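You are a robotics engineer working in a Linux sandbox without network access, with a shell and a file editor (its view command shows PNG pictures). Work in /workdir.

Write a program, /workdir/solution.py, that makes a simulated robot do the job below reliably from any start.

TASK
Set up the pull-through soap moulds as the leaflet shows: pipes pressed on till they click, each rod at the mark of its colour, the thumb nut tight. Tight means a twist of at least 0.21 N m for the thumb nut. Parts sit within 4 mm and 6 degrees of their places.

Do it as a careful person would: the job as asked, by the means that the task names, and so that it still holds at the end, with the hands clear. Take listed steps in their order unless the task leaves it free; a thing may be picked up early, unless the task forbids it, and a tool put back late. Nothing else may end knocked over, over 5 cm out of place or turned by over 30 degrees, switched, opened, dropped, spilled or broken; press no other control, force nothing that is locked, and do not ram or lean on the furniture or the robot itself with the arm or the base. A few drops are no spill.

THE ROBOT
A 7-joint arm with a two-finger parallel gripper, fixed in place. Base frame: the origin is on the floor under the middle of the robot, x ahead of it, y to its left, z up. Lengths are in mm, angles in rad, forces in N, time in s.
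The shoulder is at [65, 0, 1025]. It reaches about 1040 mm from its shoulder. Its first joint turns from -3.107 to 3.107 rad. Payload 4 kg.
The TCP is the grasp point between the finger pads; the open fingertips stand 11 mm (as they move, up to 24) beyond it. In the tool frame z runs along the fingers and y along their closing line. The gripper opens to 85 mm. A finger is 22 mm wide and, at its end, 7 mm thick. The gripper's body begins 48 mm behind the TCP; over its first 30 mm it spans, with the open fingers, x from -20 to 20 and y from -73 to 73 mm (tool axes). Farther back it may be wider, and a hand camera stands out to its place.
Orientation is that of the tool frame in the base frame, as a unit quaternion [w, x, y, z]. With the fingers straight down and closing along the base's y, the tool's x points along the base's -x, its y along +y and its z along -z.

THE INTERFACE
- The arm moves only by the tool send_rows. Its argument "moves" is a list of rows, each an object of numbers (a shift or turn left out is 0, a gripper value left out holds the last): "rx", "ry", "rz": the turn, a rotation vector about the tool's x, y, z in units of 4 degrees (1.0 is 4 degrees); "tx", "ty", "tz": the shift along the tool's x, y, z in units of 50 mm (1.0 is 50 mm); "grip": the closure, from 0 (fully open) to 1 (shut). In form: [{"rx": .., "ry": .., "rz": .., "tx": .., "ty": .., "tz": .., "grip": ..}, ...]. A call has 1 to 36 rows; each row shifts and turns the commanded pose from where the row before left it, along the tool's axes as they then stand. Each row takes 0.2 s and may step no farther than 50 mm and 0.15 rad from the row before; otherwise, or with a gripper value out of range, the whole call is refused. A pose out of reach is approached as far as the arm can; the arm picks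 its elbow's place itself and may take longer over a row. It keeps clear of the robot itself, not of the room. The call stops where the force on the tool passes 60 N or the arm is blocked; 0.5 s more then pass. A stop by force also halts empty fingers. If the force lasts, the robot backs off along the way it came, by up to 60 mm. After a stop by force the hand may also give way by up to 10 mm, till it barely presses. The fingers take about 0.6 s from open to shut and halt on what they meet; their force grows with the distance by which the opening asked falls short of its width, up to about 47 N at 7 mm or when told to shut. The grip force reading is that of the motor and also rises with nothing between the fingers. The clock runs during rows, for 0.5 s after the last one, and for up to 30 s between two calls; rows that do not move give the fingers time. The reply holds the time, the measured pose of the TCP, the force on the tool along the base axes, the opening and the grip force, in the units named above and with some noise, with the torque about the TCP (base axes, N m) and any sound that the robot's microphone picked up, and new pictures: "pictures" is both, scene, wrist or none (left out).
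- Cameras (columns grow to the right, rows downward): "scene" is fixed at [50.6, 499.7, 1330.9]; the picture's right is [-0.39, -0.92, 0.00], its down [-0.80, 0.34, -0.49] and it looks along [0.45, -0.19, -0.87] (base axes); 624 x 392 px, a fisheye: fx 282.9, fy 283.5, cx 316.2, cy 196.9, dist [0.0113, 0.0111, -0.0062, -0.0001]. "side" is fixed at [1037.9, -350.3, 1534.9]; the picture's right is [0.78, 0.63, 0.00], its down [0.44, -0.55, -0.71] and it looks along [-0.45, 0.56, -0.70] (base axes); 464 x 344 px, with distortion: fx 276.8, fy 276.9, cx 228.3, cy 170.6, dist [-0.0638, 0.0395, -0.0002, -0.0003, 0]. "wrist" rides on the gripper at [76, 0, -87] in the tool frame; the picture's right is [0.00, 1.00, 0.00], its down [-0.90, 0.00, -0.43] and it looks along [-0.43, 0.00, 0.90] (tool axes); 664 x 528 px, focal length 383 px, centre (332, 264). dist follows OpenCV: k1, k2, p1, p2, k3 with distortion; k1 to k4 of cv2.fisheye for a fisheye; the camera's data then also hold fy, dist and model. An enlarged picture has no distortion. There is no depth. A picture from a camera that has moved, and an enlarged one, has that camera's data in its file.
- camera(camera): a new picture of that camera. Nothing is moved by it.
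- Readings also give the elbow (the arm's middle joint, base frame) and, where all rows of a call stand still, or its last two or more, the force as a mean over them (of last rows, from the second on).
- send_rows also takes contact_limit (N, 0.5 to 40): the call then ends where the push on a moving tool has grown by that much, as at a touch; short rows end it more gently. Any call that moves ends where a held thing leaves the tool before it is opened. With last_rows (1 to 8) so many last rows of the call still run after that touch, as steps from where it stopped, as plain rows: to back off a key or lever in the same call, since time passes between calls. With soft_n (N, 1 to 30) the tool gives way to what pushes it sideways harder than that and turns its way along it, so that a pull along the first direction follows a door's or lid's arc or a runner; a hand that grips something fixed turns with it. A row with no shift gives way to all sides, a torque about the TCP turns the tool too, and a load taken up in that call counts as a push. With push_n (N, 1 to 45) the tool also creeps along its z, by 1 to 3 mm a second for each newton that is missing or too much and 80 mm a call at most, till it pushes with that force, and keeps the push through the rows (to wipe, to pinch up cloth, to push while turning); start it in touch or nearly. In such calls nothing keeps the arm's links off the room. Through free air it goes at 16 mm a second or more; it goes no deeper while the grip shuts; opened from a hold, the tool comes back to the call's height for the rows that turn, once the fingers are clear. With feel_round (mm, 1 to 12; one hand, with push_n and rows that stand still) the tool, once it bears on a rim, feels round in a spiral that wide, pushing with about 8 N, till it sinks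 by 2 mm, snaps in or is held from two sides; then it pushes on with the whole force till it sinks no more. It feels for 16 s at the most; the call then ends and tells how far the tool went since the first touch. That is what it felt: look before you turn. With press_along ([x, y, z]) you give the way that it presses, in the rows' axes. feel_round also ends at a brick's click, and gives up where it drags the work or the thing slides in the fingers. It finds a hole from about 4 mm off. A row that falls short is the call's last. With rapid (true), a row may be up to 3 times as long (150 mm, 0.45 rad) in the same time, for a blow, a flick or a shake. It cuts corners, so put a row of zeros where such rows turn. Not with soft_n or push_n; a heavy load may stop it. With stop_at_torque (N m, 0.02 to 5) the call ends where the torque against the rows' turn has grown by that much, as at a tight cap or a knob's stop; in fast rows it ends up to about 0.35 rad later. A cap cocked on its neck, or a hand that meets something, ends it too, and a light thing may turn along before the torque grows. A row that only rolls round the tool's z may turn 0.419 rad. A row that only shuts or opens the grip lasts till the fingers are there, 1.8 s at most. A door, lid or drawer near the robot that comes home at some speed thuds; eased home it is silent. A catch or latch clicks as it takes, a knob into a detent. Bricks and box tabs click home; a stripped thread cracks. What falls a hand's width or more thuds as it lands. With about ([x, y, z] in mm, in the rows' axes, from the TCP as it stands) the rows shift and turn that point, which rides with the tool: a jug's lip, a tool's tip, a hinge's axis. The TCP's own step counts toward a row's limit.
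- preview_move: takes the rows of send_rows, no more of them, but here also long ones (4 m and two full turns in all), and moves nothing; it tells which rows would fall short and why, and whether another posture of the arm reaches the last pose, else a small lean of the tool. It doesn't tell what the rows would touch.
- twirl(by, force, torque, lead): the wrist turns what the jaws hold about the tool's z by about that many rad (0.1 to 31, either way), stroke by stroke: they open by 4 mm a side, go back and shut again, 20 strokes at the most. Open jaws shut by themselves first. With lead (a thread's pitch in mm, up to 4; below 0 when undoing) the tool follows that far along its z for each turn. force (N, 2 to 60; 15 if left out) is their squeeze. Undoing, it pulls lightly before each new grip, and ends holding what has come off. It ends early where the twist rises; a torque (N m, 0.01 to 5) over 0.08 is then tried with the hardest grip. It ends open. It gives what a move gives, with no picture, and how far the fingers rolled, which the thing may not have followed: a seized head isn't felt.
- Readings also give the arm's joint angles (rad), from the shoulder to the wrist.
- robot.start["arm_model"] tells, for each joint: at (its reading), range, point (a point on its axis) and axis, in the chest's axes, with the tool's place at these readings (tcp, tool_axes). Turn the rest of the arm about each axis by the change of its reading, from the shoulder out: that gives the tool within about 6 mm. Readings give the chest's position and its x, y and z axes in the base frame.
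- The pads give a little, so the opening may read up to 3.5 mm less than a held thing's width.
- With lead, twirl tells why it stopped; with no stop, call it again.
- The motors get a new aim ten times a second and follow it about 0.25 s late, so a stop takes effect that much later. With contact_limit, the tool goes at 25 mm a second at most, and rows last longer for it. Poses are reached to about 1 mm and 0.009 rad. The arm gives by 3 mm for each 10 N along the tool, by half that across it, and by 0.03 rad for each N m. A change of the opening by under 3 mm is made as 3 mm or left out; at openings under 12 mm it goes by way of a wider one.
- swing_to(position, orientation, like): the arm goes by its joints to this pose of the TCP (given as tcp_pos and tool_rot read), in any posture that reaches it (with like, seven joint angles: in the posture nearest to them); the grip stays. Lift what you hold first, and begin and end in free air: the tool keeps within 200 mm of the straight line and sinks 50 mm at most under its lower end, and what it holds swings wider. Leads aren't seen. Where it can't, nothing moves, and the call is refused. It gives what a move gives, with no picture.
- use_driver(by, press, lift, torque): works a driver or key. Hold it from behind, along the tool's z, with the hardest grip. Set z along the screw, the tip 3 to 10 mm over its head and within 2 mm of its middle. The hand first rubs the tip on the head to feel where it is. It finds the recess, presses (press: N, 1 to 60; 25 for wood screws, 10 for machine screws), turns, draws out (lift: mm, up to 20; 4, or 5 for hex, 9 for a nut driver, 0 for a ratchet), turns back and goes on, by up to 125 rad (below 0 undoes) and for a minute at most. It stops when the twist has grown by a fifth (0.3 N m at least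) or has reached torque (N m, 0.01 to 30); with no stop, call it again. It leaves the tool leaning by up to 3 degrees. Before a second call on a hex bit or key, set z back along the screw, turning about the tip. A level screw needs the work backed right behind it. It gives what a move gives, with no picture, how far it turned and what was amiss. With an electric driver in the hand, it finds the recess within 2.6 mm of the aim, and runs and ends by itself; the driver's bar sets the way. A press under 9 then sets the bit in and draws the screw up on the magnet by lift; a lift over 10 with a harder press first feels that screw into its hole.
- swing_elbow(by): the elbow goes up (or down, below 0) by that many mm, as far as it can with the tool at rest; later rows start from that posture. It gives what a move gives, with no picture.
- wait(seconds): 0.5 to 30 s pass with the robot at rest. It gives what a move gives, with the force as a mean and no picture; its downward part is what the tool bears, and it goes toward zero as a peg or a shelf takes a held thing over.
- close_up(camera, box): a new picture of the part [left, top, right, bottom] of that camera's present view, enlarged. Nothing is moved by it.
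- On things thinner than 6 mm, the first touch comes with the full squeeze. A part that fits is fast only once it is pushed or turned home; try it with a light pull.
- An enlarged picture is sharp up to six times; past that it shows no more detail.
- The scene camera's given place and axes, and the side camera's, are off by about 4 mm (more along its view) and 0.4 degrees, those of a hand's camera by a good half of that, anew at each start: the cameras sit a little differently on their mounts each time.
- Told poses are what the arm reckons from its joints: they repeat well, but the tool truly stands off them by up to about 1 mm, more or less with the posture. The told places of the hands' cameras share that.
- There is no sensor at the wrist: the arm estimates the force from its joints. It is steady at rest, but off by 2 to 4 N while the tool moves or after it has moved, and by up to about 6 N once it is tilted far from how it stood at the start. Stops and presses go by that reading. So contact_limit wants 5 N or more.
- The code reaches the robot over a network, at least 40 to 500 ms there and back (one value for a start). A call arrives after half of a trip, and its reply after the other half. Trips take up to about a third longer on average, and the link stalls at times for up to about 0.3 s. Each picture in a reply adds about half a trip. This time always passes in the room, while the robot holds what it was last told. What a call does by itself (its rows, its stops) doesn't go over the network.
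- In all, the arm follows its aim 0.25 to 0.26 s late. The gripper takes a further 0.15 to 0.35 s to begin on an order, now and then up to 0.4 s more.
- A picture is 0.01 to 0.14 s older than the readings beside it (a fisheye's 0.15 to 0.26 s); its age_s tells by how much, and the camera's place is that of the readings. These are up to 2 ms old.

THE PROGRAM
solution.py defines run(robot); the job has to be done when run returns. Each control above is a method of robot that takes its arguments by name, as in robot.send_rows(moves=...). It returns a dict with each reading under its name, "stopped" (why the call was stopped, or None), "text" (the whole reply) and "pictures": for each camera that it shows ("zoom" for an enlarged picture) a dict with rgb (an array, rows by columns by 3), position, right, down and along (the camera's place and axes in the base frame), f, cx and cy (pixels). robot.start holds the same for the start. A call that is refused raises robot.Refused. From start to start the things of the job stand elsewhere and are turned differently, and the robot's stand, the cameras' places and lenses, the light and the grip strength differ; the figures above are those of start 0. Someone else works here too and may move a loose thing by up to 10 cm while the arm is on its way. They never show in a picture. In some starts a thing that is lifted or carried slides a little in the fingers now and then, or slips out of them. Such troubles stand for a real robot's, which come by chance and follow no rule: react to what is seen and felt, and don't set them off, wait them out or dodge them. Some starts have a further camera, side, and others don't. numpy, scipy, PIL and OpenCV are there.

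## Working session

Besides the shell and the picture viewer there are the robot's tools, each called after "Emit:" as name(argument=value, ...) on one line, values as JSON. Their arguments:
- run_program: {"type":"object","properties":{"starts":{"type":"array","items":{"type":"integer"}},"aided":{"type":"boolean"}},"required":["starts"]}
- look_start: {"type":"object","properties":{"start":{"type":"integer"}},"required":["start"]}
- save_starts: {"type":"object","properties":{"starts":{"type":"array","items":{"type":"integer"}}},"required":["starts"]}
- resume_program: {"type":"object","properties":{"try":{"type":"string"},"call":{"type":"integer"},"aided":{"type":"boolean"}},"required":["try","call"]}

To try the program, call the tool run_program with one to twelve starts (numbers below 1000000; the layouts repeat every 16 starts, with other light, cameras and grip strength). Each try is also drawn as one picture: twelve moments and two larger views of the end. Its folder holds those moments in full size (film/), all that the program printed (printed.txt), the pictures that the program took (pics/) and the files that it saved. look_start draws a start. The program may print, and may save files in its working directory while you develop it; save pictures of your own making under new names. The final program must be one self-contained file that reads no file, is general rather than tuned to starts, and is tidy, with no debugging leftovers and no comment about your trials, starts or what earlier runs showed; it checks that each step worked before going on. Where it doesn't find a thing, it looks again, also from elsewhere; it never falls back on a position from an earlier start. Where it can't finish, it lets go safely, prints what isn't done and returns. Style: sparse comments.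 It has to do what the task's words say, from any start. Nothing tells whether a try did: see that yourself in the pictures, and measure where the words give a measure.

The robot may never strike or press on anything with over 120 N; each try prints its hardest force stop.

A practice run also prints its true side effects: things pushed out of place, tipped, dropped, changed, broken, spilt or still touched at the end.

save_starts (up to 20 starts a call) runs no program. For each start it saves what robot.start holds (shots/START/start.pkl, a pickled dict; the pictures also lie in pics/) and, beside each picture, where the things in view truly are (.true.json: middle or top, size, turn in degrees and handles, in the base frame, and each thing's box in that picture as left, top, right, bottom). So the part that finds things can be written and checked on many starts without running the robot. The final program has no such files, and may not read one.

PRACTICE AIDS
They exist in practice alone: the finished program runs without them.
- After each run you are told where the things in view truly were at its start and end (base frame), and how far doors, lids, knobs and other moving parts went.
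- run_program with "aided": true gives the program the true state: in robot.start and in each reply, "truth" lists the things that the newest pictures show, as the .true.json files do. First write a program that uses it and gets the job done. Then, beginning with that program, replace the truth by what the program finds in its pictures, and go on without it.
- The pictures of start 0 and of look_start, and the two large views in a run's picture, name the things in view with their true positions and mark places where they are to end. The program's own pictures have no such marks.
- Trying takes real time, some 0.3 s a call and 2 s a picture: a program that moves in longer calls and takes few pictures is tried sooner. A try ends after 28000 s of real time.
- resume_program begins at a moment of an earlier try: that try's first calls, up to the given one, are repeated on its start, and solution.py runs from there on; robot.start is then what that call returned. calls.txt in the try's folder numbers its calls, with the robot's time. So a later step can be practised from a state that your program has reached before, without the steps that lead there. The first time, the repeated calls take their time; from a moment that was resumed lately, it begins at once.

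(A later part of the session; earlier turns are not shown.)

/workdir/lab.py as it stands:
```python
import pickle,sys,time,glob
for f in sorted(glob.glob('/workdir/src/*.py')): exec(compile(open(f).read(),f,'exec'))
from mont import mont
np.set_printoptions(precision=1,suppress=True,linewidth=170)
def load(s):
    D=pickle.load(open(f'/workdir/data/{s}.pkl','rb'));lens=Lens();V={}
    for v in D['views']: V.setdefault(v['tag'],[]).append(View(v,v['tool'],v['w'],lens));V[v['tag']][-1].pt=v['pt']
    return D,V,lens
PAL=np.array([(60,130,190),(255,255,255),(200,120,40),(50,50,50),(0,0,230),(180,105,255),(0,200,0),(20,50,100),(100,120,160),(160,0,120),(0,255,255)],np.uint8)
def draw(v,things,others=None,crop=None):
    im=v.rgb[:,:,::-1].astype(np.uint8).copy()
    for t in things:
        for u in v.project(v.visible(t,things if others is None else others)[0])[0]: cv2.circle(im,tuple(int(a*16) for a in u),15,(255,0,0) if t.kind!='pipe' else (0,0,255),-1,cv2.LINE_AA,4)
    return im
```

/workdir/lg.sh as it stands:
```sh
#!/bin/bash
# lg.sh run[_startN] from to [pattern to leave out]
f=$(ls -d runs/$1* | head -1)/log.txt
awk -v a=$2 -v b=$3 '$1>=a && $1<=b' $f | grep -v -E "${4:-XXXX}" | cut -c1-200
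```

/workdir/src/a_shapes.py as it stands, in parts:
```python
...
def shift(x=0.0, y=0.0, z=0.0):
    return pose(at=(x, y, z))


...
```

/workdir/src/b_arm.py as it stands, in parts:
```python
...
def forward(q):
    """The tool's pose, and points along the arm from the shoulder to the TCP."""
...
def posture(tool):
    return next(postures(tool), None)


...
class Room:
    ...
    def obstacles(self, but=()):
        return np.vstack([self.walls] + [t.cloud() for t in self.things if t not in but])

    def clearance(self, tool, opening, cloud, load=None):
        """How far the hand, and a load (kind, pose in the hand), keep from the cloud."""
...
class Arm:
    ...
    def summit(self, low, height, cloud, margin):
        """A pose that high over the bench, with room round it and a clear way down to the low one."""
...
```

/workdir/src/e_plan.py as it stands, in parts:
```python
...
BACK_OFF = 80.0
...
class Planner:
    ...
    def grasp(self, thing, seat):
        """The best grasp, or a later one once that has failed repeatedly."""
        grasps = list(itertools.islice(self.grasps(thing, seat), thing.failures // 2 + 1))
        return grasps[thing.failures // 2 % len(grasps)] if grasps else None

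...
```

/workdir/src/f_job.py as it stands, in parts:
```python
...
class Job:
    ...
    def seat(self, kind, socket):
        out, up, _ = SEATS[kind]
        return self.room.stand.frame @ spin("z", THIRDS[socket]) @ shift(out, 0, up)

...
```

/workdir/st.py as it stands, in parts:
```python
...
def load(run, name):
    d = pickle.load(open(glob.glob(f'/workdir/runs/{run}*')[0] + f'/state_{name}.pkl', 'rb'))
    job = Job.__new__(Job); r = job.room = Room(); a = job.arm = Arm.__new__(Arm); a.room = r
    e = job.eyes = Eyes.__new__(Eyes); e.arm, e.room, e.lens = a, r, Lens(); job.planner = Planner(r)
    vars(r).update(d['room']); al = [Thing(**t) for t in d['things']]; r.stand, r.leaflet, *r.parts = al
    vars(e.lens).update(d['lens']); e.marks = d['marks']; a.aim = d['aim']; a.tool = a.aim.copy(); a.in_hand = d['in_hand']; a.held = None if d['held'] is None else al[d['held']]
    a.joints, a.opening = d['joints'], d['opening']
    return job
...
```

```bash
cd /workdir; ./lg.sh 023_start31 60 520 "in_fingers|lower|place \[|touch" | head -120
```

```text
  61.2 calibrated [-0.5 -1.8 -5.6] [0.08, -0.09, -0.14] level 741.07 ('green', 'brown', 'pink')
  61.2 search yoke  v0-6 [<yoke [ 387.9 -361.3  764.2] t0.3 s0.80 err[-18.1   0.7   0.2] T0>]
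  61.2 search bung  v0-6 [<bung [330.1 146.9 760.9] t12.4 s0.82 err[ 0.1 -0.1 -0.1] T14> <bung [515.7 106.4 750.7] t169.2 s0.85 err[ 0.7  2.4 -9.3] T12> <bung [301.8 -86.2 754.4] t1.3 s0.81 err[ 0.8 -
  61.2 search rod brown v0-6 [<brown rod [ 561.7 -472.4  823.3] t0.1 s0.81 err[ 1.7 -0.4  1.3] T0>]
  61.2 search rod pink v0-6 [<pink rod [ 643.3 -381.2  815.4] t0.1 s0.80 err[ 1.3 -0.2  1.4] T0>]
  61.2 search rod green v0-6 [<green rod [ 540.7 -297.1  823. ] t0.2 s0.87 err[ 0.7 -0.1  1. ] T0>]
  61.2 search nut  v0-6 [<nut [ 361.4 -518.2  749.5] t1.2 s0.84 err[ 1.4 -0.2 -0.5] T0>]
  61.2 search pipe  v0-6 [<pipe [551.2 275.7 776.4] t90.0 s0.78 err[0.2 0.7 0.4] T90> <pipe [447.3 287.2 808.8] t0.2 s0.74 err[0.3 0.2 0.8] T0> <pipe [366.  267.1 776.9] t91.6 s0.59 err[2.  4.1 0.9] T
  61.2 == ('bung', 0) call 28 real 267 cpu 72
  61.2 PICK <bung [330.1 146.9 760.9] t12.4 s0.00 err[ 0.1 -0.1 -0.1] T14> pitch 12.00 w 56.00 lean 12.16 ytilt -0.19
  99.8 recognise [] -> <bung [329.9 146.7 760.9] t12.4 s0.79 err[-0.1 -0.3 -0.1] T14> v14
 109.8 == ('bung', 0) call 39 real 300 cpu 74
 125.5 recognise [] -> <bung [400.5  55.9 756.1] t0.0 s0.81 err[ 0.5 -0.1  1.1] T0> v19
 125.5 set_down [] -> None v19
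 125.5 == ('bung', 0) call 51 real 322 cpu 75
 125.5 PICK <bung [400.5  55.9 756.1] t0.0 s0.76 err[ 0.5 -0.1  1.1] T0> pitch 0.00 w 56.00 lean 0.00 ytilt -0.00
 131.1 PRINT the pipe is not where it was
 131.1 == ('bung', 0) call 55 real 327 cpu 76
 144.5 search pipe  [v21 v22 v23] [<pipe [347.8 268.  775.4] t89.8 s0.72 err[-1.2  0.  -0.6] T90>]
 144.5 seek [<pipe [347.8 268.  775.4] t89.8 s0.00 err[-1.2  0.  -0.6] T90>] -> None v23
 144.5 == ('bung', 0) call 61 real 346 cpu 82
 144.5 PICK <bung [400.5  55.9 756.1] t0.0 s0.76 err[ 0.5 -0.1  1.1] T0> pitch 0.00 w 56.00 lean 0.00 ytilt -0.00
 156.2 recognise [] -> <bung [400.2  55.8 756.1] t0.0 s0.75 err[ 0.2 -0.2  1.1] T0> v25
 165.7 == ('bung', 0) call 72 real 364 cpu 84
 172.9 recognise [] -> <stand [523.1 -93.5 771.1] t0.0 s0.71 err[ 0.1 -0.5  0.6] T0> v28
 184.8 recognise [] -> <bung [517.5 -35.3 774.9] t0.0 s0.77 err[0.5 0.7 1.9] T0> v31
 184.8 check_seat [<bung [517.1 -35.8 774.1] t0.0 s0.74 err[0.1 0.2 1.1] T0> [bung 0]] -> None v31
 184.8 == ('bung', 1) call 85 real 391 cpu 85
 184.8 PICK <bung [515.7 106.4 750.7] t169.2 s0.00 err[ 0.7  2.4 -9.3] T12> pitch 135.00 w 56.00 lean 34.22 ytilt 0.00
 201.0 recognise [] -> <bung [515.3 106.5 750.7] t169.2 s0.74 err[ 0.3  2.5 -9.3] T12> v33
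 210.7 == ('bung', 1) call 97 real 412 cpu 87
 238.3 recognise [] -> None v38
 238.3 !! set_down [] v38
 238.3 PRINT the bung is not where it was
 238.3 == ('bung', 1) call 109 real 446 cpu 90
 261.4 search bung  [v39 v40 v41] [<bung [378.4 438.5 767.5] t89.0 s0.66 err[-0.6  0.5 -0.5] T90>]
 261.4 seek [<bung [378.4 438.5 767.5] t89.0 s0.69 err[-0.6  0.5 -0.5] T90>] -> None v41
 261.4 == ('bung', 1) call 119 real 470 cpu 97
 261.4 PICK <bung [301.8 -86.2 754.4] t1.3 s0.00 err[ 0.8 -0.2 -0.6] T0> pitch 12.00 w 56.00 lean 13.35 ytilt 0.00
 271.7 recognise [] -> <bung [302.4 -86.6 756.2] t0.7 s0.82 err[ 1.4 -0.6  1.2] T0> v43
 281.3 == ('bung', 1) call 130 real 486 cpu 98
 296.9 recognise [] -> <bung [400.8  56.2 756.1] t0.0 s0.79 err[0.8 0.2 1.1] T0> v48
 296.9 set_down [] -> None v48
 296.9 == ('bung', 1) call 142 real 505 cpu 99
 296.9 PICK <bung [400.8  56.2 756.1] t0.0 s0.75 err[0.8 0.2 1.1] T0> pitch 0.00 w 56.00 lean 0.00 ytilt 0.00
 304.4 recognise [] -> <bung [400.3  56.1 756.1] t0.0 s0.77 err[0.3 0.1 1.1] T0> v50
 314.0 == ('bung', 1) call 154 real 520 cpu 100
 324.6 recognise [] -> <stand [524.2 -92.3 771.1] t0.0 s0.67 err[1.2 0.7 0.6] T0> v53
 336.3 recognise [] -> <bung [ 476.8 -127.3  774.7] t0.0 s0.75 err[-0.2 -0.3  1.7] T0> v56
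 336.3 check_seat [<bung [ 477.2 -126.3  774.1] t0.0 s0.71 err[0.2 0.7 1.1] T0> [bung 1]] -> None v56
 336.3 == ('bung', 2) call 167 real 548 cpu 103
 336.3 PICK <bung [378.4 438.5 767.5] t89.0 s0.69 err[-0.6  0.5 -0.5] T90> pitch 45.00 w 56.00 lean 47.39 ytilt 0.34
 351.6 recognise [] -> None v58
 351.6 PRINT the bung is not where it was
 351.6 == ('bung', 2) call 173 real 563 cpu 106
 374.6 search bung  [v59 v60 v61] [<bung [378.5 438.4 767. ] t88.8 s0.64 err[-0.5  0.4 -1. ] T90>]
 374.6 seek [<bung [378.5 438.4 767. ] t88.8 s0.69 err[-0.5  0.4 -1. ] T90>] -> None v61
 374.6 == ('bung', 2) call 183 real 586 cpu 112
 374.6 PICK <bung [378.5 438.4 767. ] t88.8 s0.69 err[-0.5  0.4 -1. ] T90> pitch 45.00 w 56.00 lean 47.21 ytilt 0.34
 388.3 recognise [] -> None v63
 388.3 PRINT the bung is not where it was
 388.3 == ('bung', 2) call 188 real 597 cpu 115
 412.3 search bung  [v64 v65 v66] [<bung [378.4 438.7 767.1] t89.0 s0.65 err[-0.6  0.7 -0.9] T90>]
 412.3 seek [<bung [378.4 438.7 767.1] t89.0 s0.69 err[-0.6  0.7 -0.9] T90>] -> None v66
 412.3 == ('bung', 2) call 198 real 622 cpu 122
 412.3 PICK <bung [378.4 438.7 767.1] t89.0 s0.69 err[-0.6  0.7 -0.9] T90> pitch 45.00 w 56.00 lean 44.85 ytilt -0.17
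 425.6    reply the arm was blocked (forearm on something outside) {'the forearm leant on something, up to 64 N': '', 'hardest press of base, trunk or arm so far': '64 N', 'stops so far': 1} tcp [333.
 425.6 PRINT the arm was stopped on its way: the arm was blocked (forearm on something outside); the commanded pose is now the measured one
 425.6 == ('bung', 2) call 200 real 632 cpu 124
 425.6 PICK <bung [378.4 438.7 767.1] t89.0 s0.69 err[-0.6  0.7 -0.9] T90> pitch 45.00 w 56.00 lean 44.85 ytilt -0.17
 428.9    reply  {'hardest press of base, trunk or arm so far': '64 N', 'stops so far': 1} tcp [333.8 441.1 976.1] F [-0.4  1.3  0.2] w 85.30 
 431.0    reply stopped in row 2: the arm was blocked (forearm on something outside) {'the forearm leant on something, up to 57 N': '', 'hardest press of base, trunk or arm so far': '64 N', 'stops so 
 433.0    reply the arm was blocked (forearm on something outside) {'the forearm leant on something, up to 66 N': '', 'hardest press of base, trunk or arm so far': '64 N', 'stops so far': 3} tcp [323.
 433.0 PRINT the arm was stopped on its way: the arm was blocked (forearm on something outside); the commanded pose is now the measured one
 433.0 == ('bung', 2) call 203 real 639 cpu 127
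 433.0 PICK <bung [378.4 438.7 767.1] t89.0 s0.69 err[-0.6  0.7 -0.9] T90> pitch 45.00 w 56.00 lean 47.39 ytilt 0.34
 440.6    reply  {'hardest press of base, trunk or arm so far': '64 N', 'stops so far': 3} tcp [323.8 440.8 973.6] F [-0.8  0.8  2.5] w 85.30 
 450.2    reply  {'hardest press of base, trunk or arm so far': '64 N', 'stops so far': 3} tcp [378.5 344.7 999.1] F [-0.5 -1.1  0.7] w 85.30 
 455.3    reply  {'hardest press of base, trunk or arm so far': '64 N', 'stops so far': 3} tcp [317.  458.6 978.1] F [0.1 0.  0.4] w 85.30 
 457.5    reply  {'hardest press of base, trunk or arm so far': '64 N', 'stops so far': 3} tcp [316.7 458.5 829.9] F [-0.1 -1.2  1.7] w 85.30 
 457.5 recognise [] -> None v68
 457.5 PRINT the bung is not where it was
 457.5 == ('bung', 2) call 209 real 666 cpu 139
 460.8    reply  {'hardest press of base, trunk or arm so far': '64 N', 'stops so far': 3} tcp [317.4 458.5 978.4] F [-1.7 -1.1  0.5] w 85.30 
 462.6    reply  {'hardest press of base, trunk or arm so far': '64 N', 'stops so far': 3} tcp [393.9 281.5 983.6] F [-1.5 -0.3  0.9] w 85.30 
 465.8    reply  {'hardest press of base, trunk or arm so far': '64 N', 'stops so far': 3} tcp [ 406.4  476.7 1098.5] F [ 0.   0.  -1.3] w 85.30 
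 470.9    reply  {'hardest press of base, trunk or arm so far': '64 N', 'stops so far': 3} tcp [ 454.   346.5 1231.8] F [-0.4  0.3 -0.6] w 85.30 
 472.6    reply  {'hardest press of base, trunk or arm so far': '64 N', 'stops so far': 3} tcp [ 374.8  338.2 1193.1] F [0.2 0.4 1.3] w 85.30 
 474.4    reply  {'hardest press of base, trunk or arm so far': '64 N', 'stops so far': 3} tcp [ 206.3  392.7 1048.7] F [-0.1 -0.1 -1.3] w 85.30 
 480.3    reply  {'hardest press of base, trunk or arm so far': '64 N', 'stops so far': 3} tcp [ 388.5  260.8 1049.9] F [ 0.2 -0.1  0.2] w 85.30 
 480.3 search bung  [v69 v70 v71] [<bung [378.5 438.7 766.9] t88.9 s0.66 err[-0.5  0.7 -1.1] T90>]
 480.3 seek [<bung [378.5 438.7 766.9] t88.9 s0.69 err[-0.5  0.7 -1.1] T90>] -> None v71
 480.3 == ('bung', 2) call 219 real 688 cpu 145
 480.3 PICK <bung [378.5 438.7 766.9] t88.9 s0.69 err[-0.5  0.7 -1.1] T90> pitch 45.00 w 56.00 lean 47.31 ytilt 0.34
 490.6    reply  {'hardest press of base, trunk or arm so far': '64 N', 'stops so far': 3} tcp [ 388.4  260.9 1049.8] F [ 0.2 -0.1  0.3] w 85.30 
 495.3    reply  {'hardest press of base, trunk or arm so far': '64 N', 'stops so far': 3} tcp [316.8 458.4 977.9] F [-0.8 -0.5 -0.1] w 85.30 
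 497.5    reply  {'hardest press of base, trunk or arm so far': '64 N', 'stops so far': 3} tcp [317.  458.3 830.9] F [-0.7 -1.   1. ] w 85.30 
 497.5 recognise [] -> None v73
 497.5 PRINT the bung is not where it was
 497.5 == ('bung', 2) call 224 real 706 cpu 151
 500.6    reply  {'hardest press of base, trunk or arm so far': '64 N', 'stops so far': 3} tcp [316.5 458.3 978.4] F [-0.5 -1.3  0.8] w 85.30 
 502.5    reply  {'hardest press of base, trunk or arm so far': '64 N', 'stops so far': 3} tcp [394.1 281.  983.6] F [-1.5  0.2  0.8] w 85.30 
 505.7    reply  {'hardest press of base, trunk or arm so far': '64 N', 'stops so far': 3} tcp [ 406.4  476.4 1098.4] F [-0.8  0.8 -0.1] w 85.30 
 510.8    reply  {'hardest press of base, trunk or arm so far': '64 N', 'stops so far': 3} tcp [ 454.2  346.4 1231.8] F [-0.3  0.6 -0.6] w 85.30 
 512.5    reply  {'hardest press of base, trunk or arm so far': '64 N', 'stops so far': 3} tcp [ 374.   337.5 1192.1] F [-0.2  0.6  1.3] w 85.30 
 515.0    reply  {'hardest press of base, trunk or arm so far': '64 N', 'stops so far': 3} tcp [ 206.8  393.1 1050.1] F [ 1.   0.2 -0.2] w 85.30 
```

View /workdir/runs/023_start31/film.png

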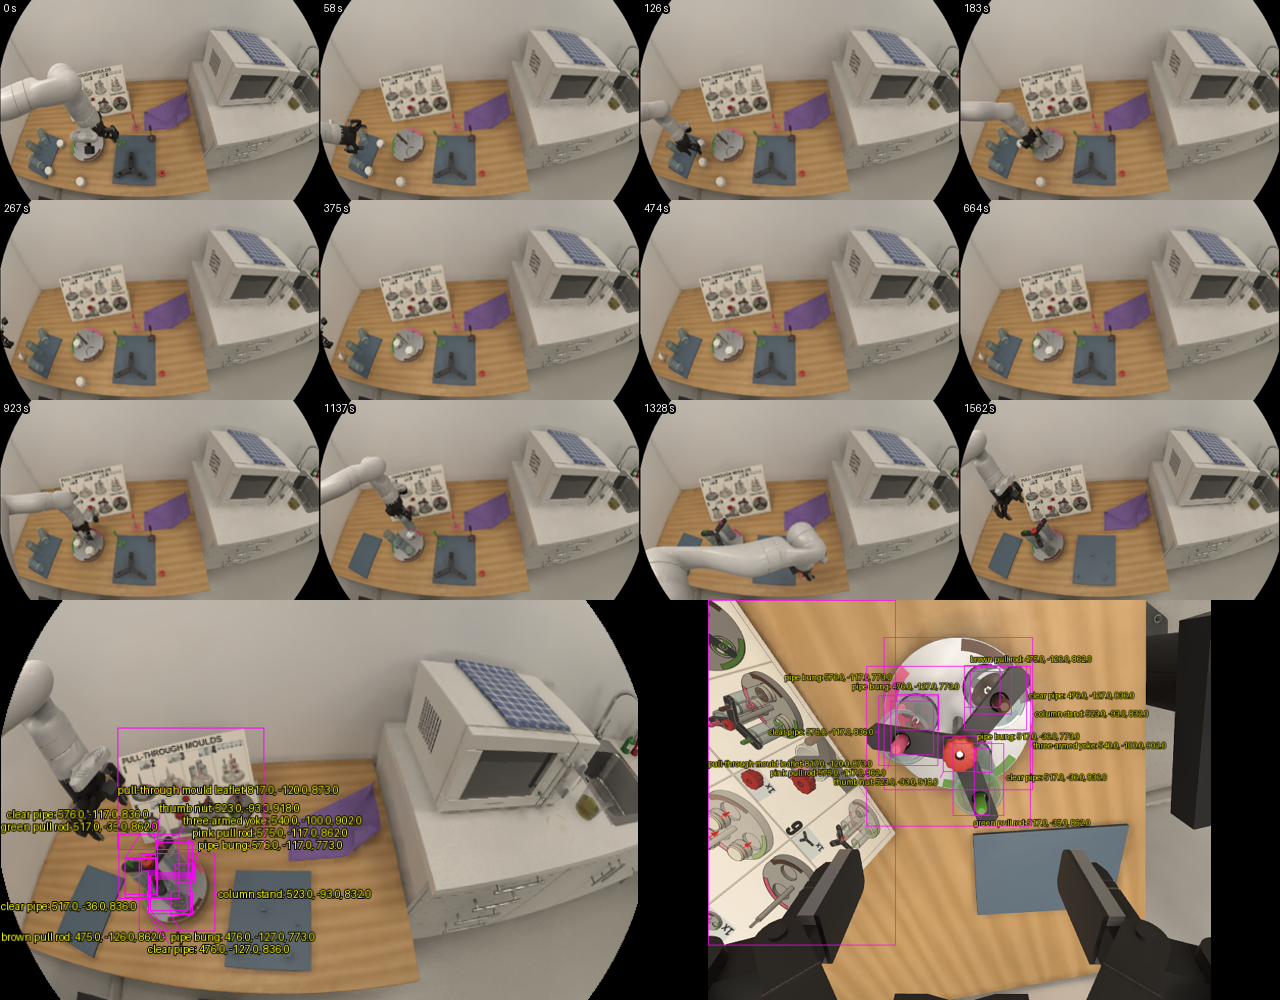

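```bash
cd /workdir && grep -B1 -A14 "blocked" runs/023_start31/replies.txt | grep -E "blocked|tcp_pos|joint angles|elbow|^t:|leant" | cut -c1-200 | head -60; cat runs/023_start31/pics/*scene*.json 2>/dev/null | head -c 600; ls runs/023_start31/pics | head -5; cat st.py; cat sv.py
```

```text
stopped: the arm was blocked (forearm on something outside); the commanded pose is now the measured one
t: 428.9
tcp_pos: [333.8, 441.1, 976.1]
joint angles: [1.428, 0.716, 0.037, 1.321, 0.686, 1.457, -2.375]
elbow: [105.1, 273.0, 1341.9]
stopped in row 2: the arm was blocked (forearm on something outside); the commanded pose is now the measured one
t: 433.0
tcp_pos: [323.8, 440.7, 973.5]
joint angles: [1.459, 0.717, 0.047, 1.344, 0.691, 1.454, -2.403]
elbow: [96.0, 274.9, 1341.9]
the forearm leant on something, up to 66 N
stopped: the arm was blocked (forearm on something outside); the commanded pose is now the measured one
t: 440.6
tcp_pos: [323.8, 440.8, 973.6]
joint angles: [1.459, 0.717, 0.047, 1.344, 0.691, 1.454, -2.402]
elbow: [96.0, 274.9, 1341.9]
stopped: the arm was blocked (forearm on something outside); the commanded pose is now the measured one
t: 544.6
tcp_pos: [329.1, 456.9, 969.3]
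joint angles: [1.424, 0.745, 0.024, 1.271, 0.67, 1.464, -2.332]
elbow: [106.9, 281.8, 1333.9]
the forearm leant on something, up to 12 N
stopped in row 1: the arm was blocked (forearm on something outside); the commanded pose is now the measured one
t: 548.7
tcp_pos: [328.9, 441.3, 973.2]
joint angles: [1.452, 0.719, 0.051, 1.34, 0.691, 1.447, -2.388]
elbow: [98.0, 275.1, 1341.0]
the forearm leant on something, up to 64 N
stopped: the arm was blocked (forearm on something outside); the commanded pose is now the measured one
t: 556.2
tcp_pos: [328.9, 441.5, 973.2]
joint angles: [1.452, 0.719, 0.049, 1.339, 0.691, 1.449, -2.388]
elbow: [98.0, 275.1, 1341.0]
stopped: the arm was blocked (forearm on something outside); the commanded pose is now the measured one
t: 703.5
tcp_pos: [331.2, 442.2, 975.2]
joint angles: [1.433, 0.716, 0.037, 1.325, 0.682, 1.452, -2.374]
elbow: [103.0, 273.1, 1342.1]
stopped: the arm was blocked; the commanded pose is now the measured one
t: 760.1
tcp_pos: [326.7, 458.5, 971.1]
joint angles: [1.435, 0.742, 0.035, 1.272, 0.663, 1.461, -2.328]
elbow: [104.1, 281.0, 1334.9]
the forearm leant on something, up to 5 N
{"position": [220.7, -500.0, 1491.0], "right": [-0.0607, -0.9982, 0.0], "down": [-0.7694, 0.0468, -0.637], "along": [0.6359, -0.0387, -0.7708], "f": 282.9, "cx": 316.2, "cy": 196.9, "fy": 283.5, "dist": [0.0113, 0.0111, -0.0062, -0.0001], "model": "fisheye", "age_s": 0.214}000_scene.json
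000_scene.png
000_side.json
000_side.png
000_wrist.json
"""Offline helper: load a saved state of a run into the current source."""
import sys, glob, pickle, os
os.environ['OMP_NUM_THREADS']='1'
src = ''.join(open(f).read() for f in sorted(glob.glob('/workdir/src/*.py')))
exec(compile(src, 'src', 'exec'))
np.set_printoptions(precision=2, suppress=True, linewidth=170)
def load(run, name):
    d = pickle.load(open(glob.glob(f'/workdir/runs/{run}*')[0] + f'/state_{name}.pkl', 'rb'))
    job = Job.__new__(Job); r = job.room = Room(); a = job.arm = Arm.__new__(Arm); a.room = r
    e = job.eyes = Eyes.__new__(Eyes); e.arm, e.room, e.lens = a, r, Lens(); job.planner = Planner(r)
    vars(r).update(d['room']); al = [Thing(**t) for t in d['things']]; r.stand, r.leaflet, *r.parts = al
    vars(e.lens).update(d['lens']); e.marks = d['marks']; a.aim = d['aim']; a.tool = a.aim.copy(); a.in_hand = d['in_hand']; a.held = None if d['held'] is None else al[d['held']]
    a.joints, a.opening = d['joints'], d['opening']
    return job
def load_view(run, n, lens=None):
    d = pickle.load(open(glob.glob(f'/workdir/runs/{run}*')[0] + f'/view{n:03d}.pkl', 'rb'))
    lens = lens or Lens(); lens.error = d['error']; lens.woods = list(d['woods'])
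    pic = dict(d['pic']); pic['rgb'] = cv2.imdecode(pic['rgb'], 1)
    return View(pic, d['tool'], d['w'], lens), d
from lab import *
def getview(run,n):
    d=pickle.load(open(glob.glob(f'/workdir/runs/{run}*')[0]+f'/view{n:03d}.pkl','rb'));lens=Lens();lens.error=d['error'];lens.woods=list(d['woods'])
    pic=dict(d['pic']);pic['rgb']=cv2.imdecode(pic['rgb'],1);v=View(pic,d['tool'],d['w'],lens);T=[Thing(*t) for t in d['things']]
    held=None
    if d['held'] is not None: held=T[d['held']];held.frame=d['tool']@d['in_hand']
    return v,T,held,pic
if __name__=='__main__':
    ims=[]
    for n in map(int,sys.argv[4:]):
        v,T,h,pic=getview(sys.argv[1],n);v.rgb=pic['rgb'];im=draw(v,[t for t in T if t.kind!='leaflet' and norm(t.middle-v.tool[:3,3])<450],T) if sys.argv[3][-1]!='r' else pic['rgb'][:,:,::-1].copy()
        cv2.putText(im,str(n),(5,25),0,.8,(0,255,255),2);ims.append(im)
    mont(ims,int(sys.argv[2]),'v/a.png',False,float(sys.argv[3].strip('r')))
```

```bash
cd /workdir && cat > u8.py <<'E'
from st import *
job = load('023_start31', 198)
w = job.room.walls
print('walls', w[[0, 17*26-17, 17*26, -17]])
for q in ([1.428, 0.716, 0.037, 1.321, 0.686, 1.457, -2.375],[1.459, 0.717, 0.047, 1.344, 0.691, 1.454, -2.403],[1.424, 0.745, 0.024, 1.271, 0.67, 1.464, -2.332]):
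    t, sp = forward(np.array(q)); print(sp[[6,13,20]], norm(sp[:,None]-w[None],axis=2).min())
E
python3 u8.py; python3 - <<'E'
import json,glob
for d in sorted(glob.glob('/workdir/runs/02[23]_*')):
    j=json.load(open(d+'/pics/000_scene.json')); 
    try: k=json.load(open(d+'/pics/000_side.json'))['position']
    except: k=None
    print(d[-11:], j['position'], k)
E
cp runs/023_start31/pics/000_side.png v/b.png
```

```text
walls [[ 248.    584.    751.07]
 [ 960.    584.    751.07]
 [ 960.   -744.    751.07]
 [ 248.   -744.    751.07]]
[[  99.31  273.39 1342.47]
 [ 150.39  549.53 1201.33]
 [ 334.93  441.12  977.76]] 80.56910561023577
[[  90.85  274.79 1342.19]
 [ 136.05  548.49 1194.44]
 [ 324.97  440.02  974.59]] 87.38505346545166
[[ 101.73  282.22 1334.32]
 [ 150.34  561.72 1199.03]
 [ 330.43  456.75  970.26]] 69.51912471175748
022_start16 [399.7, 499.7, 1490.8] [-228.9, 389.8, 1686.2]
022_start20 [400.6, -499.0, 1331.4] [-20.0, -875.2, 1846.7]
022_start21 [399.4, -499.1, 1331.6] [1012.5, -416.3, 1915.9]
022_start22 [50.7, 500.2, 1490.9] [543.2, -597.7, 1678.4]
022_start23 [221.1, -649.7, 1491.4] [-48.4, -715.1, 1617.0]
022_start24 [400.7, -649.7, 1331.0] [212.7, -903.1, 1413.6]
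023_start19 [400.7, -649.4, 1491.1] [379.4, -412.4, 1477.7]
023_start25 [220.7, -499.0, 1468.5] [19.1, -856.4, 1479.5]
023_start26 [399.8, 499.4, 1490.8] [357.8, -280.5, 1734.9]
023_start27 [50.6, 650.3, 1330.8] [793.9, -485.0, 1445.2]
023_start28 [221.1, -499.3, 1331.6] [607.1, -594.2, 1884.4]
023_start29 [50.1, 498.9, 1331.5] [226.5, -548.9, 1721.5]
023_start30 [400.6, -499.6, 1490.9] [196.3, -1543.7, 2045.1]
023_start31 [220.7, -500.0, 1491.0] [68.5, 395.1, 1655.7]
```

View /workdir/v/b.png

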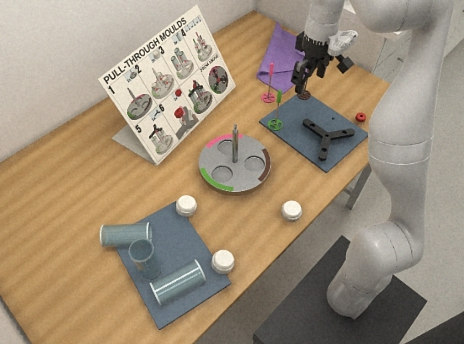

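```bash
cd /workdir && python3 sv.py 023_start31 3 0.7 33 58 63 38 59 60; ./lg.sh 023_start31 520 900 "in_fingers|lower|place \[|touch|hardest|==|seek" | cut -c1-150 | head -60
```

```text
 521.6 search bung  [v74 v75 v76] [<bung [378.4 438.7 767.1] t89.0 s0.65 err[-0.6  0.7 -0.9] T90>]
 521.6 PICK <bung [378.4 438.7 767.1] t89.0 s0.69 err[-0.6  0.7 -0.9] T90> pitch 45.00 w 56.00 lean 44.86 ytilt -0.17
 537.6 PRINT the arm was stopped on its way: the arm was blocked (forearm on something outside); the commanded pose is now the measured one
 537.6 PICK <bung [378.4 438.7 767.1] t89.0 s0.69 err[-0.6  0.7 -0.9] T90> pitch 45.00 w 56.00 lean 44.86 ytilt -0.17
 548.7 PRINT the arm was stopped on its way: the arm was blocked (forearm on something outside); the commanded pose is now the measured one
 548.7 PICK <bung [378.4 438.7 767.1] t89.0 s0.69 err[-0.6  0.7 -0.9] T90> pitch 45.00 w 56.00 lean 47.39 ytilt 0.34
 572.8 recognise [] -> None v78
 572.8 PRINT the bung is not where it was
 596.6 search bung  [v79 v80 v81] [<bung [378.6 438.4 767.3] t89.7 s0.66 err[-0.4  0.4 -0.7] T90>]
 596.6 PICK <bung [378.6 438.4 767.3] t89.7 s0.69 err[-0.4  0.4 -0.7] T90> pitch 45.00 w 56.00 lean 48.06 ytilt 0.34
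 614.4 recognise [] -> None v83
 614.4 PRINT the bung is not where it was
 638.4 search bung  [v84 v85 v86] [<bung [378.4 438.6 767. ] t88.9 s0.64 err[-0.6  0.6 -1. ] T90>]
 638.4 PICK <bung [378.4 438.6 767. ] t88.9 s0.69 err[-0.6  0.6 -1. ] T90> pitch 45.00 w 56.00 lean 47.29 ytilt 0.34
 656.0 recognise [] -> None v88
 656.0 PRINT the bung is not where it was
 679.0 search bung  [v89 v90 v91] [<bung [378.5 438.6 767.2] t89.0 s0.64 err[-0.5  0.6 -0.8] T90>]
 679.0 PICK <bung [378.5 438.6 767.2] t89.0 s0.69 err[-0.5  0.6 -0.8] T90> pitch 45.00 w 56.00 lean 44.85 ytilt -0.17
 696.1 PRINT the arm was stopped on its way: the arm was blocked (forearm on something outside); the commanded pose is now the measured one
 696.1 PICK <bung [378.5 438.6 767.2] t89.0 s0.69 err[-0.5  0.6 -0.8] T90> pitch 60.00 w 56.00 lean 30.49 ytilt 0.17
 716.1 recognise [] -> None v93
 716.1 PRINT the bung is not where it was
 736.7 search bung  [v94 v95 v96] [<bung [378.4 438.9 766.8] t88.8 s0.65 err[-0.6  0.9 -1.2] T90>]
 736.7 PICK <bung [378.4 438.9 766.8] t88.8 s0.69 err[-0.6  0.9 -1.2] T90> pitch 45.00 w 56.00 lean 44.68 ytilt -0.17
 752.7 PRINT the arm was stopped on its way: the arm was blocked; the commanded pose is now the measured one
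 752.7 PICK <bung [378.4 438.9 766.8] t88.8 s0.69 err[-0.6  0.9 -1.2] T90> pitch 60.00 w 56.00 lean 30.33 ytilt 0.17
 775.5 recognise [] -> None v98
 775.5 PRINT the bung is not where it was
 796.9 search bung  [v99 v100 v101] [<bung [378.3 438.4 767.4] t89.6 s0.66 err[-0.7  0.4 -0.6] T90>]
 796.9 PICK <bung [378.3 438.4 767.4] t89.6 s0.69 err[-0.7  0.4 -0.6] T90> pitch 60.00 w 56.00 lean 31.10 ytilt -0.17
 815.7 recognise [] -> <bung [378.1 438.  767.4] t89.6 s0.67 err[-0.9  0.  -0.6] T90> v103
 843.1 recognise [] -> <bung [384.8 434.3 769.1] t90.0 s0.72 err[-1.2 -0.7  1.1] T90> v108
 843.1 set_down [] -> None v108
 843.1 PICK <bung [384.8 434.3 769.1] t90.0 s0.64 err[-1.2 -0.7  1.1] T90> pitch 24.00 w 56.00 lean 66.00 ytilt 0.00
 853.0 recognise [] -> <bung [383.8 434.3 769.1] t90.0 s0.83 err[-2.2 -0.7  1.1] T90> v110
 886.5 recognise [] -> <bung [401.3 448.  756.1] t0.0 s0.81 err[0.3 0.  1.1] T0> v115
 886.5 set_down [] -> None v115
 886.5 PICK <bung [401.3 448.  756.1] t0.0 s0.77 err[0.3 0.  1.1] T0> pitch 0.00 w 56.00 lean 0.00 ytilt -0.00
 895.8 recognise [] -> <bung [400.1 448.8 756.1] t0.0 s0.80 err[-0.9  0.8  1.1] T0> v117
```

View /workdir/v/a.png

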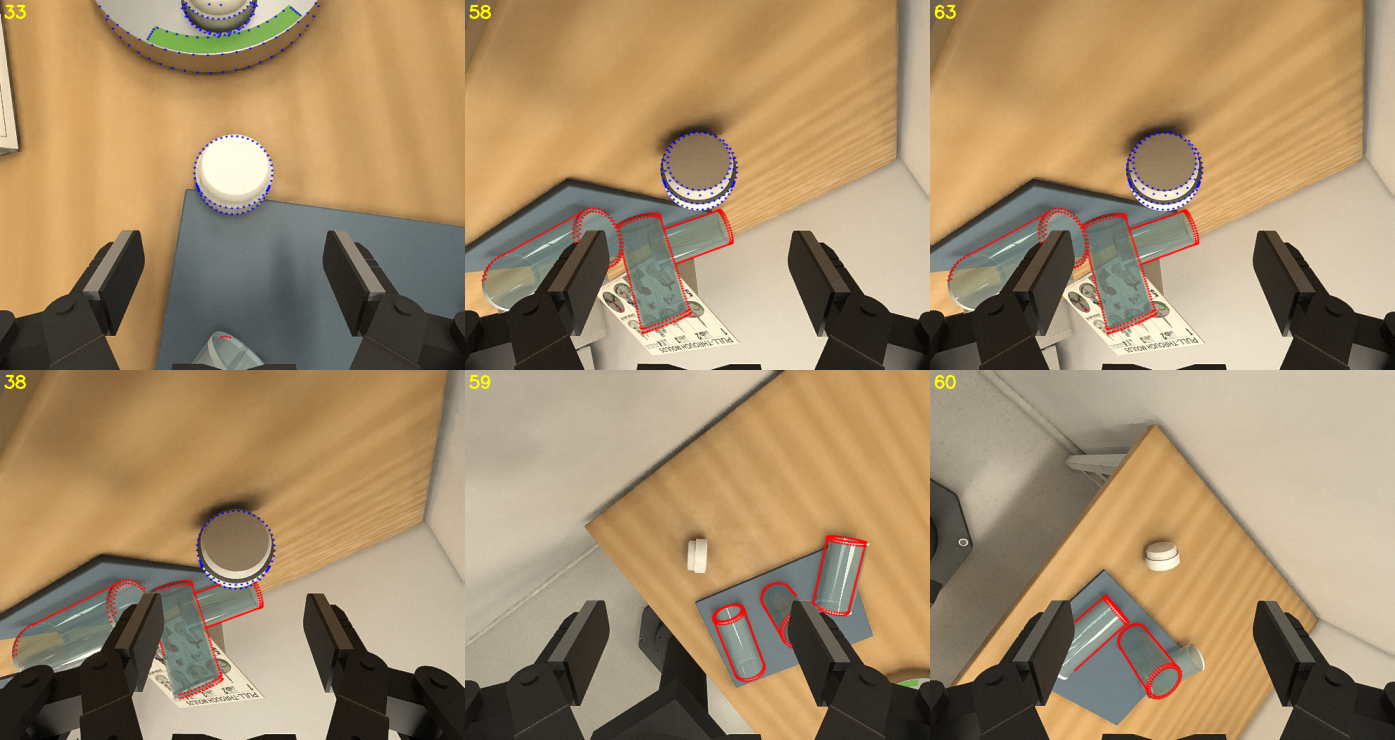

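```bash
cd /workdir && grep -B3 -A2 "no way" runs/023_start27/log.txt | cut -c1-170 | head -70
```

```text
 135.7 place [<green rod [479.6 313.1 769.5] t85.2 s0.00 err[-0.4  0.1 -0.5] T85>] -> None v21
 145.8 in_fingers v22 <green rod [479.6 312.6 797.8] t85.3 s0.75 err[-0.4  0.6 -2.2] T85> d [-0.8 -0.1  1.6] rot [-0.2  0.   0.2] w 4.80
 145.8 == ('bung', 0) call 53 real 388 cpu 92
 157.5 REFUSED swing_to it found no way there; nothing moved
 157.5 REFUSED swing_to it found no way there; nothing moved
 168.8 in_fingers v24 <green rod [598.7 363.9 838.7] t4.6 s0.80 err[-0.3  0.9 -0.3] T5> d [2.3 0.5 7.9] rot [ 0.   4.8 -0.1] w 4.80
 171.9 in_fingers v25 <green rod [600.2 359.6 830.5] t0.3 s0.74 err[-0.8  1.6 -0.5] T0> d [0.9 0.  0.3] rot [ 0.2  0.  -0.4] w 4.80
--
 539.8 place [<pipe [130.1 684.  772.2] t93.8 s0.00 err[-0.9 -0.  -0.8] T95>] -> None v81
 549.8 in_fingers v82 <pipe [129.8 682.9 804.8] t84.3 s0.82 err[-1.2 -1.1  1.8] T95> d [ 0.3 -0.  -2.2] rot [-0. -2.  0.] w 56.00
 549.8 == ('pipe', 2) call 274 real 833 cpu 122
 552.0 REFUSED swing_to it found no way there; nothing moved
 552.0 REFUSED swing_to it found no way there; nothing moved
 569.4 in_fingers v84 <pipe [-16.7 655.5 830.3] t1.7 s0.80 err[ 0.3 -0.5  0.3] T179> d [-0.2  0.4  1.9] rot [-0.4  1.6  0.4] w 56.00
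 572.0 in_fingers v85 <pipe [-16.4 656.  816.1] t1.3 s0.82 err[-0.4  0.   0.1] T179> d [-0.5 -0.3  0. ] rot [ 0.3  0.9 -0.3] w 56.00
--
 736.8 set_down [] -> None v108
 736.8 == ('rod', 0) call 368 real 1024 cpu 131
 736.8 PICK <brown rod [ 686.5 -146.3  815.7] t0.0 s0.77 err[-1.5 -1.3  0.7] T0> pitch 0.00 w 12.00 lean 0.00 ytilt 0.00
 739.0 PRINT found no way for the arm
 739.0 == ('rod', 0) call 369 real 1033 cpu 139
 739.0 PICK <brown rod [ 686.5 -146.3  815.7] t0.0 s0.77 err[-1.5 -1.3  0.7] T0> pitch 0.00 w 12.00 lean 0.00 ytilt 0.00
 747.7 PRINT found no way for the arm
 747.7 == ('rod', 0) call 370 real 1044 cpu 147
 747.7 PICK <brown rod [ 686.5 -146.3  815.7] t0.0 s0.77 err[-1.5 -1.3  0.7] T0> pitch 0.00 w 12.00 lean 0.00 ytilt 0.00
 756.5 PRINT found no way for the arm
 756.5 == ('rod', 0) call 371 real 1057 cpu 154
 756.5 PICK <brown rod [ 686.5 -146.3  815.7] t0.0 s0.77 err[-1.5 -1.3  0.7] T0> pitch 0.00 w 12.00 lean 0.00 ytilt 0.00
 765.2 PRINT found no way for the arm
 765.2 == ('rod', 0) call 372 real 1069 cpu 162
 765.2 PICK <brown rod [ 686.5 -146.3  815.7] t0.0 s0.77 err[-1.5 -1.3  0.7] T0> pitch 10.00 w 12.00 lean 10.00 ytilt 0.00
 773.7 PRINT found no way for the arm
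 773.7 == ('rod', 0) call 373 real 1081 cpu 170
 773.7 PICK <brown rod [ 686.5 -146.3  815.7] t0.0 s0.77 err[-1.5 -1.3  0.7] T0> pitch 10.00 w 12.00 lean 10.00 ytilt 0.00
 782.5 PRINT found no way for the arm
 782.5 == ('rod', 0) call 374 real 1093 cpu 178
 782.5 PICK <brown rod [ 686.5 -146.3  815.7] t0.0 s0.77 err[-1.5 -1.3  0.7] T0> pitch 10.00 w 12.00 lean 10.00 ytilt -0.00
 791.5 PRINT found no way for the arm
 791.5 == ('rod', 0) call 375 real 1105 cpu 186
 845.0 search pipe  [v109 v110 v111] [<pipe [468.1 375.4 836.2] t0.2 s0.76 err[0.1 0.4 0.2] T0>]
```

```bash
cd /workdir && for s in 25 26 30; do echo == $s; grep -B4 -A3 -E "PRINT.*(missed|met some|otherwise|no room|not go in)" runs/023_start$s/log.txt | cut -c1-170; done
```

```text
== 25
 146.7 == ('bung', 0) call 51 real 380 cpu 83
 146.7 PICK <bung [314.7 -37.1 756.9] t1.9 s0.00 err[ 0.7 -0.1  1.9] T0> pitch 12.00 w 56.00 lean 13.86 ytilt -0.01
 157.5 recognise [] -> <bung [315.8 -37.1 757. ] t0.0 s0.76 err[ 1.8 -0.1  2. ] T0> v21
 157.5 place [<bung [315.8 -37.1 757. ] t0.0 s0.00 err[ 1.8 -0.1  2. ] T0>] -> None v21
 169.4 PRINT the fingers missed the bung
 169.4 == ('bung', 0) call 63 real 396 cpu 84
 169.4 PICK <bung [315.8 -37.1 757. ] t0.0 s0.00 err[-24.2  66.9   2. ] T0> pitch 12.00 w 56.00 lean 12.00 ytilt 0.00
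 173.4 PRINT the bung is not where it was
--
 256.1 == ('bung', 1) call 97 real 499 cpu 116
 256.1 PICK <bung [320.4  77.4 756.7] t1.8 s0.00 err[ 0.4 -0.6  1.7] T0> pitch 0.00 w 56.00 lean 1.77 ytilt 0.01
 264.9 recognise [] -> <bung [321.2  77.9 756.7] t0.0 s0.72 err[ 1.2 -0.1  1.7] T0> v35
 264.9 place [<bung [321.2  77.9 756.7] t0.0 s0.00 err[ 1.2 -0.1  1.7] T0>] -> None v35
 264.9 PRINT the bung lies otherwise than it seemed
 264.9 == ('bung', 1) call 103 real 506 cpu 116
 264.9 PICK <bung [321.2  77.9 756.7] t0.0 s0.00 err[ 1.2 -0.1  1.7] T0> pitch 12.00 w 56.00 lean 12.00 ytilt 0.00
 272.0 recognise [] -> <bung [321.5  77.7 756.7] t0.0 s0.74 err[ 1.5 -0.3  1.7] T0> v37
== 26
  63.2 == ('bung', 0) call 28 real 312 cpu 79
  63.2 PICK <bung [306.5 210.6 756.1] t1.3 s0.00 err[0.5 0.6 1.1] T0> pitch 0.00 w 56.00 lean 1.35 ytilt -0.00
 102.0 recognise [] -> <bung [306.9 210.6 756.1] t0.0 s0.73 err[0.9 0.6 1.1] T0> v14
 102.0 place [<bung [306.9 210.6 756.1] t0.0 s0.00 err[0.9 0.6 1.1] T0>] -> None v14
 112.6 PRINT the fingers missed the bung
 112.6 == ('bung', 0) call 39 real 341 cpu 80
 112.6 PICK <bung [306.9 210.6 756.1] t0.0 s0.00 err[-68.1  37.6   1.1] T0> pitch 0.00 w 56.00 lean 0.00 ytilt -0.00
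 117.0 PRINT the bung is not where it was
== 30
 310.1 lower [[ 426.8 -132.6  759.5] -3 1.00] -> 1.60 v48
 313.6 recognise [] -> <bung [ 426.6 -133.6  776.5] t0.0 s0.82 err[-0.4 -0.6  2.5] T1> v49
 313.6 check_seat [<bung [ 426.8 -132.6  774.5] t0.0 s0.71 err[-0.2  0.4  0.5] T1> [bung 1]] -> None v49
 313.6 == ('bung', 2) call 130 real 569 cpu 145
 313.6 PRINT there is no room to take the bung
 313.6 == ('bung', 2) call 130 real 575 cpu 150
 336.6 search bung  [v50 v51 v52] [<bung [ 527.3 -117.   774.8] t2.7 s0.43 err[100.3  16.    0.8] T1>]
 357.8 search bung  v50-55 [<bung [ 526.1 -116.   767. ] t5.8 s0.36 err[ 65.1 -76.   -7. ] T1>]
--
 470.7 == ('bung', 2) call 190 real 738 cpu 195
 470.7 PICK <bung [624.2 160.9 756.5] t0.0 s0.79 err[0.2 1.9 1.5] T0> pitch 0.00 w 56.00 lean 0.00 ytilt 0.00
 481.1 recognise [] -> <bung [624.5 159.6 756.5] t0.0 s0.80 err[0.5 0.6 1.5] T0> v74
 481.1 place [<bung [624.5 159.6 756.5] t0.0 s0.79 err[0.5 0.6 1.5] T0>] -> None v74
 493.3 PRINT the fingers missed the bung
 493.3 == ('bung', 2) call 202 real 753 cpu 196
 493.3 PICK <bung [624.5 159.6 756.5] t0.0 s0.79 err[-47.5  26.6   1.5] T0> pitch 0.00 w 56.00 lean 0.00 ytilt -0.00
 497.5 PRINT the bung is not where it was
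--
 885.3    reply  {'the tool went since the first touch': [-0.4, 1.5, -0.4]} tcp [463.1 -41.6 935.1] F [-1.5 -2.   7.2] w 11.70 
 885.3 push [9 0.40] -> tcp [463.1 -41.6 935.1] F [-1.5 -2.   7.2] v131
 886.5    reply stopped in row 2: touch {} tcp [463.4 -41.2 935.2] F [-0.4 -2.3  0. ] w 11.70 
 886.5 lower [[461.  -39.2 789.5] -4 3.00] -> 4.97 v131
 890.5 PRINT the pink rod would not go in
 890.5 == ('rod', 0) call 398 real 1184 cpu 217
 897.6 recognise [] -> <stand [471.1 -96.4 771.5] t0.0 s0.84 err[ 1.1 -0.4  1. ] T0> v133
 897.6 place [<stand [471.1 -96.4 771.5] t0.0 s0.00 err[ 1.1 -0.4  1. ] T0>] -> None v133
```

```bash
cd /workdir && ./lg.sh 023_start30 855 925 | cut -c1-170; ./lg.sh 023_start30 60 64| cut -c1-250; ./lg.sh 023_start30 313 470 "in_fingers|lower|touch|place \[" | cut -c1-170
```

```text
 866.5    reply  {'the tool went since the first touch': [2.2, -0.6, 0.1]} tcp [464.  -42.2 935.3] F [-1.2  1.4  7.1] w 11.70 
 866.5 push [9 0.40] -> tcp [464.  -42.2 935.3] F [-1.2  1.4  7.1] v131
 867.9    reply stopped in row 3: touch {} tcp [463.1 -42.5 935.2] F [ 0.  -0.4 -1. ] w 11.70 
 867.9 lower [[461.  -39.2 789.5] -4 3.00] -> 4.98 v131
 885.3    reply  {'the tool went since the first touch': [-0.4, 1.5, -0.4]} tcp [463.1 -41.6 935.1] F [-1.5 -2.   7.2] w 11.70 
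 885.3 push [9 0.40] -> tcp [463.1 -41.6 935.1] F [-1.5 -2.   7.2] v131
 886.5    reply stopped in row 2: touch {} tcp [463.4 -41.2 935.2] F [-0.4 -2.3  0. ] w 11.70 
 886.5 lower [[461.  -39.2 789.5] -4 3.00] -> 4.97 v131
 890.5 PRINT the pink rod would not go in
 890.5 == ('rod', 0) call 398 real 1184 cpu 217
 897.6 recognise [] -> <stand [471.1 -96.4 771.5] t0.0 s0.84 err[ 1.1 -0.4  1. ] T0> v133
 897.6 place [<stand [471.1 -96.4 771.5] t0.0 s0.00 err[ 1.1 -0.4  1. ] T0>] -> None v133
 897.6 in_fingers v134 <pink rod [460.6 -38.8 990.8] t0.6 s0.83 err[-0.4  0.2 -0.2] T1> d [-0.3 -0.4  6.2] rot [ 0.2 -0.4 -0. ] w 11.70
 900.3 in_fingers v135 <pink rod [461.1 -40.2 982.4] t0.2 s0.85 err[-0.9 -0.2 -0.6] T1> d [-0.   0.1 -0.1] rot [-0.2 -0.1  0. ] w 11.70
 905.5 lower [[461.  -39.3 789.5] 99 1.00] -> 99.19 v135
 911.9    reply stopped in row 26: touch {} tcp [462.7 -39.  935.2] F [-0.4 -2.4  0.2] w 11.70 
 911.9 lower [[461.  -39.3 789.5] -4 4.00] -> -1.21 v135
 915.5 recognise [] -> <pink rod [461.8 -39.  863.6] t0.0 s0.77 err[0.8 0.  1.6] T0> v136
 915.5 check_seat [<pink rod [461.  -39.3 864. ] t0.0 s0.85 err[ 0.  -0.3  2. ] T0> [rod 0]] -> None v136
 915.5 == ('rod', 1) call 412 real 1209 cpu 219
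 915.5 PICK <green rod [ 475.5 -327.8  823.5] t0.2 s0.00 err[0.5 0.2 1.5] T0> pitch 0.00 w 12.00 lean 0.18 ytilt -0.00
 920.9 recognise [] -> <green rod [ 475.3 -327.3  823.5] t0.0 s0.85 err[0.3 0.7 1.5] T0> v138
 920.9 place [<green rod [ 475.3 -327.3  823.5] t0.0 s0.00 err[0.3 0.7 1.5] T0>] -> None v138
 313.6 recognise [] -> <bung [ 426.6 -133.6  776.5] t0.0 s0.82 err[-0.4 -0.6  2.5] T1> v49
 313.6 check_seat [<bung [ 426.8 -132.6  774.5] t0.0 s0.71 err[-0.2  0.4  0.5] T1> [bung 1]] -> None v49
 313.6 == ('bung', 2) call 130 real 569 cpu 145
 313.6 PRINT there is no room to take the bung
 313.6 == ('bung', 2) call 130 real 575 cpu 150
 336.6 search bung  [v50 v51 v52] [<bung [ 527.3 -117.   774.8] t2.7 s0.43 err[100.3  16.    0.8] T1>]
 357.8 search bung  v50-55 [<bung [ 526.1 -116.   767. ] t5.8 s0.36 err[ 65.1 -76.   -7. ] T1>]
 411.1 search bung  v50-65 [<bung [242.2  65.7 759.2] t9.1 s0.79 err[-0.8  0.7  0.2] T10>]
 411.1 seek [<bung [242.2  65.7 759.2] t9.1 s0.00 err[-0.8  0.7  0.2] T10>] -> None v65
 411.1 == ('bung', 2) call 167 real 689 cpu 193
 411.1 PICK <bung [242.2  65.7 759.2] t9.1 s0.00 err[-0.8  0.7  0.2] T10> pitch 24.00 w 56.00 lean 19.39 ytilt -0.12
 441.3 recognise [] -> <bung [244.3  64.9 761.2] t9.1 s0.82 err[ 1.3 -0.1  2.2] T10> v67
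 451.8 == ('bung', 2) call 178 real 717 cpu 194
```

```bash
cd /workdir && cat > u8.py <<'E'
from st import *
job = load('023_start27', 368); arm, room = job.arm, job.room
rod = [t for t in room.parts if t.name=='brown rod'][0]
tool, ih = job.planner.grasp(rod, job.seat('rod',0))
goal = tool @ shift(z=-BACK_OFF)
cloud = room.obstacles()
print('aim', arm.aim, arm.joints, 'goal', goal, posture(goal), 'open', arm.opening)
for h in (205,245,295,160,110,60,20):
    a, b = arm.summit(arm.aim, h, cloud, 18), arm.summit(goal, h, cloud, 18)
    print(h, None if a is None else a[:3,3], None if b is None else b[:3,3])
print([round(room.clearance(shift(z=z)@arm.aim, arm.opening, cloud),1) for z in range(0,200,20)])
print([round(room.clearance(shift(z=z)@goal, arm.opening, cloud),1) for z in range(0,200,20)])
E
python3 u8.py
```

```text
aim [[  -0.33   -0.84    0.43  643.56]
 [  -0.51    0.54    0.67 -213.1 ]
 [  -0.79   -0.     -0.61  873.03]
 [   0.      0.      0.      1.  ]] [-0.74  1.02  0.02  1.17  2.2  -1.33  2.18] goal [[   0.96   -0.3    -0.    686.51]
 [  -0.3    -0.96    0.   -146.31]
 [  -0.      0.     -1.    959.73]
 [   0.      0.      0.      1.  ]] [-0.23  0.9  -0.    0.73  0.    1.52 -0.07] open 17.9
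205 [ 643.56 -213.1   977.64] [ 686.51 -146.31  970.65]
245 [ 643.56 -213.1  1017.64] [ 686.51 -146.31 1010.65]
295 [ 643.56 -213.1  1067.64] [ 675.32 -143.7  1060.65]
160 [ 643.56 -213.1   932.64] [ 686.51 -146.31  959.73]
110 [ 643.56 -213.1   882.64] [ 686.51 -146.31  959.73]
60 [ 643.56 -213.1   873.03] [ 686.51 -146.31  959.73]
20 [ 643.56 -213.1   873.03] [ 686.51 -146.31  959.73]
[27.1, 26.3, 26.3, 27.1, 26.3, 26.3, 27.1, 26.3, 26.3, 27.1]
[20.5, 20.5, 20.5, 20.5, 20.5, 20.5, 20.5, 20.5, 20.5, 20.5]
```

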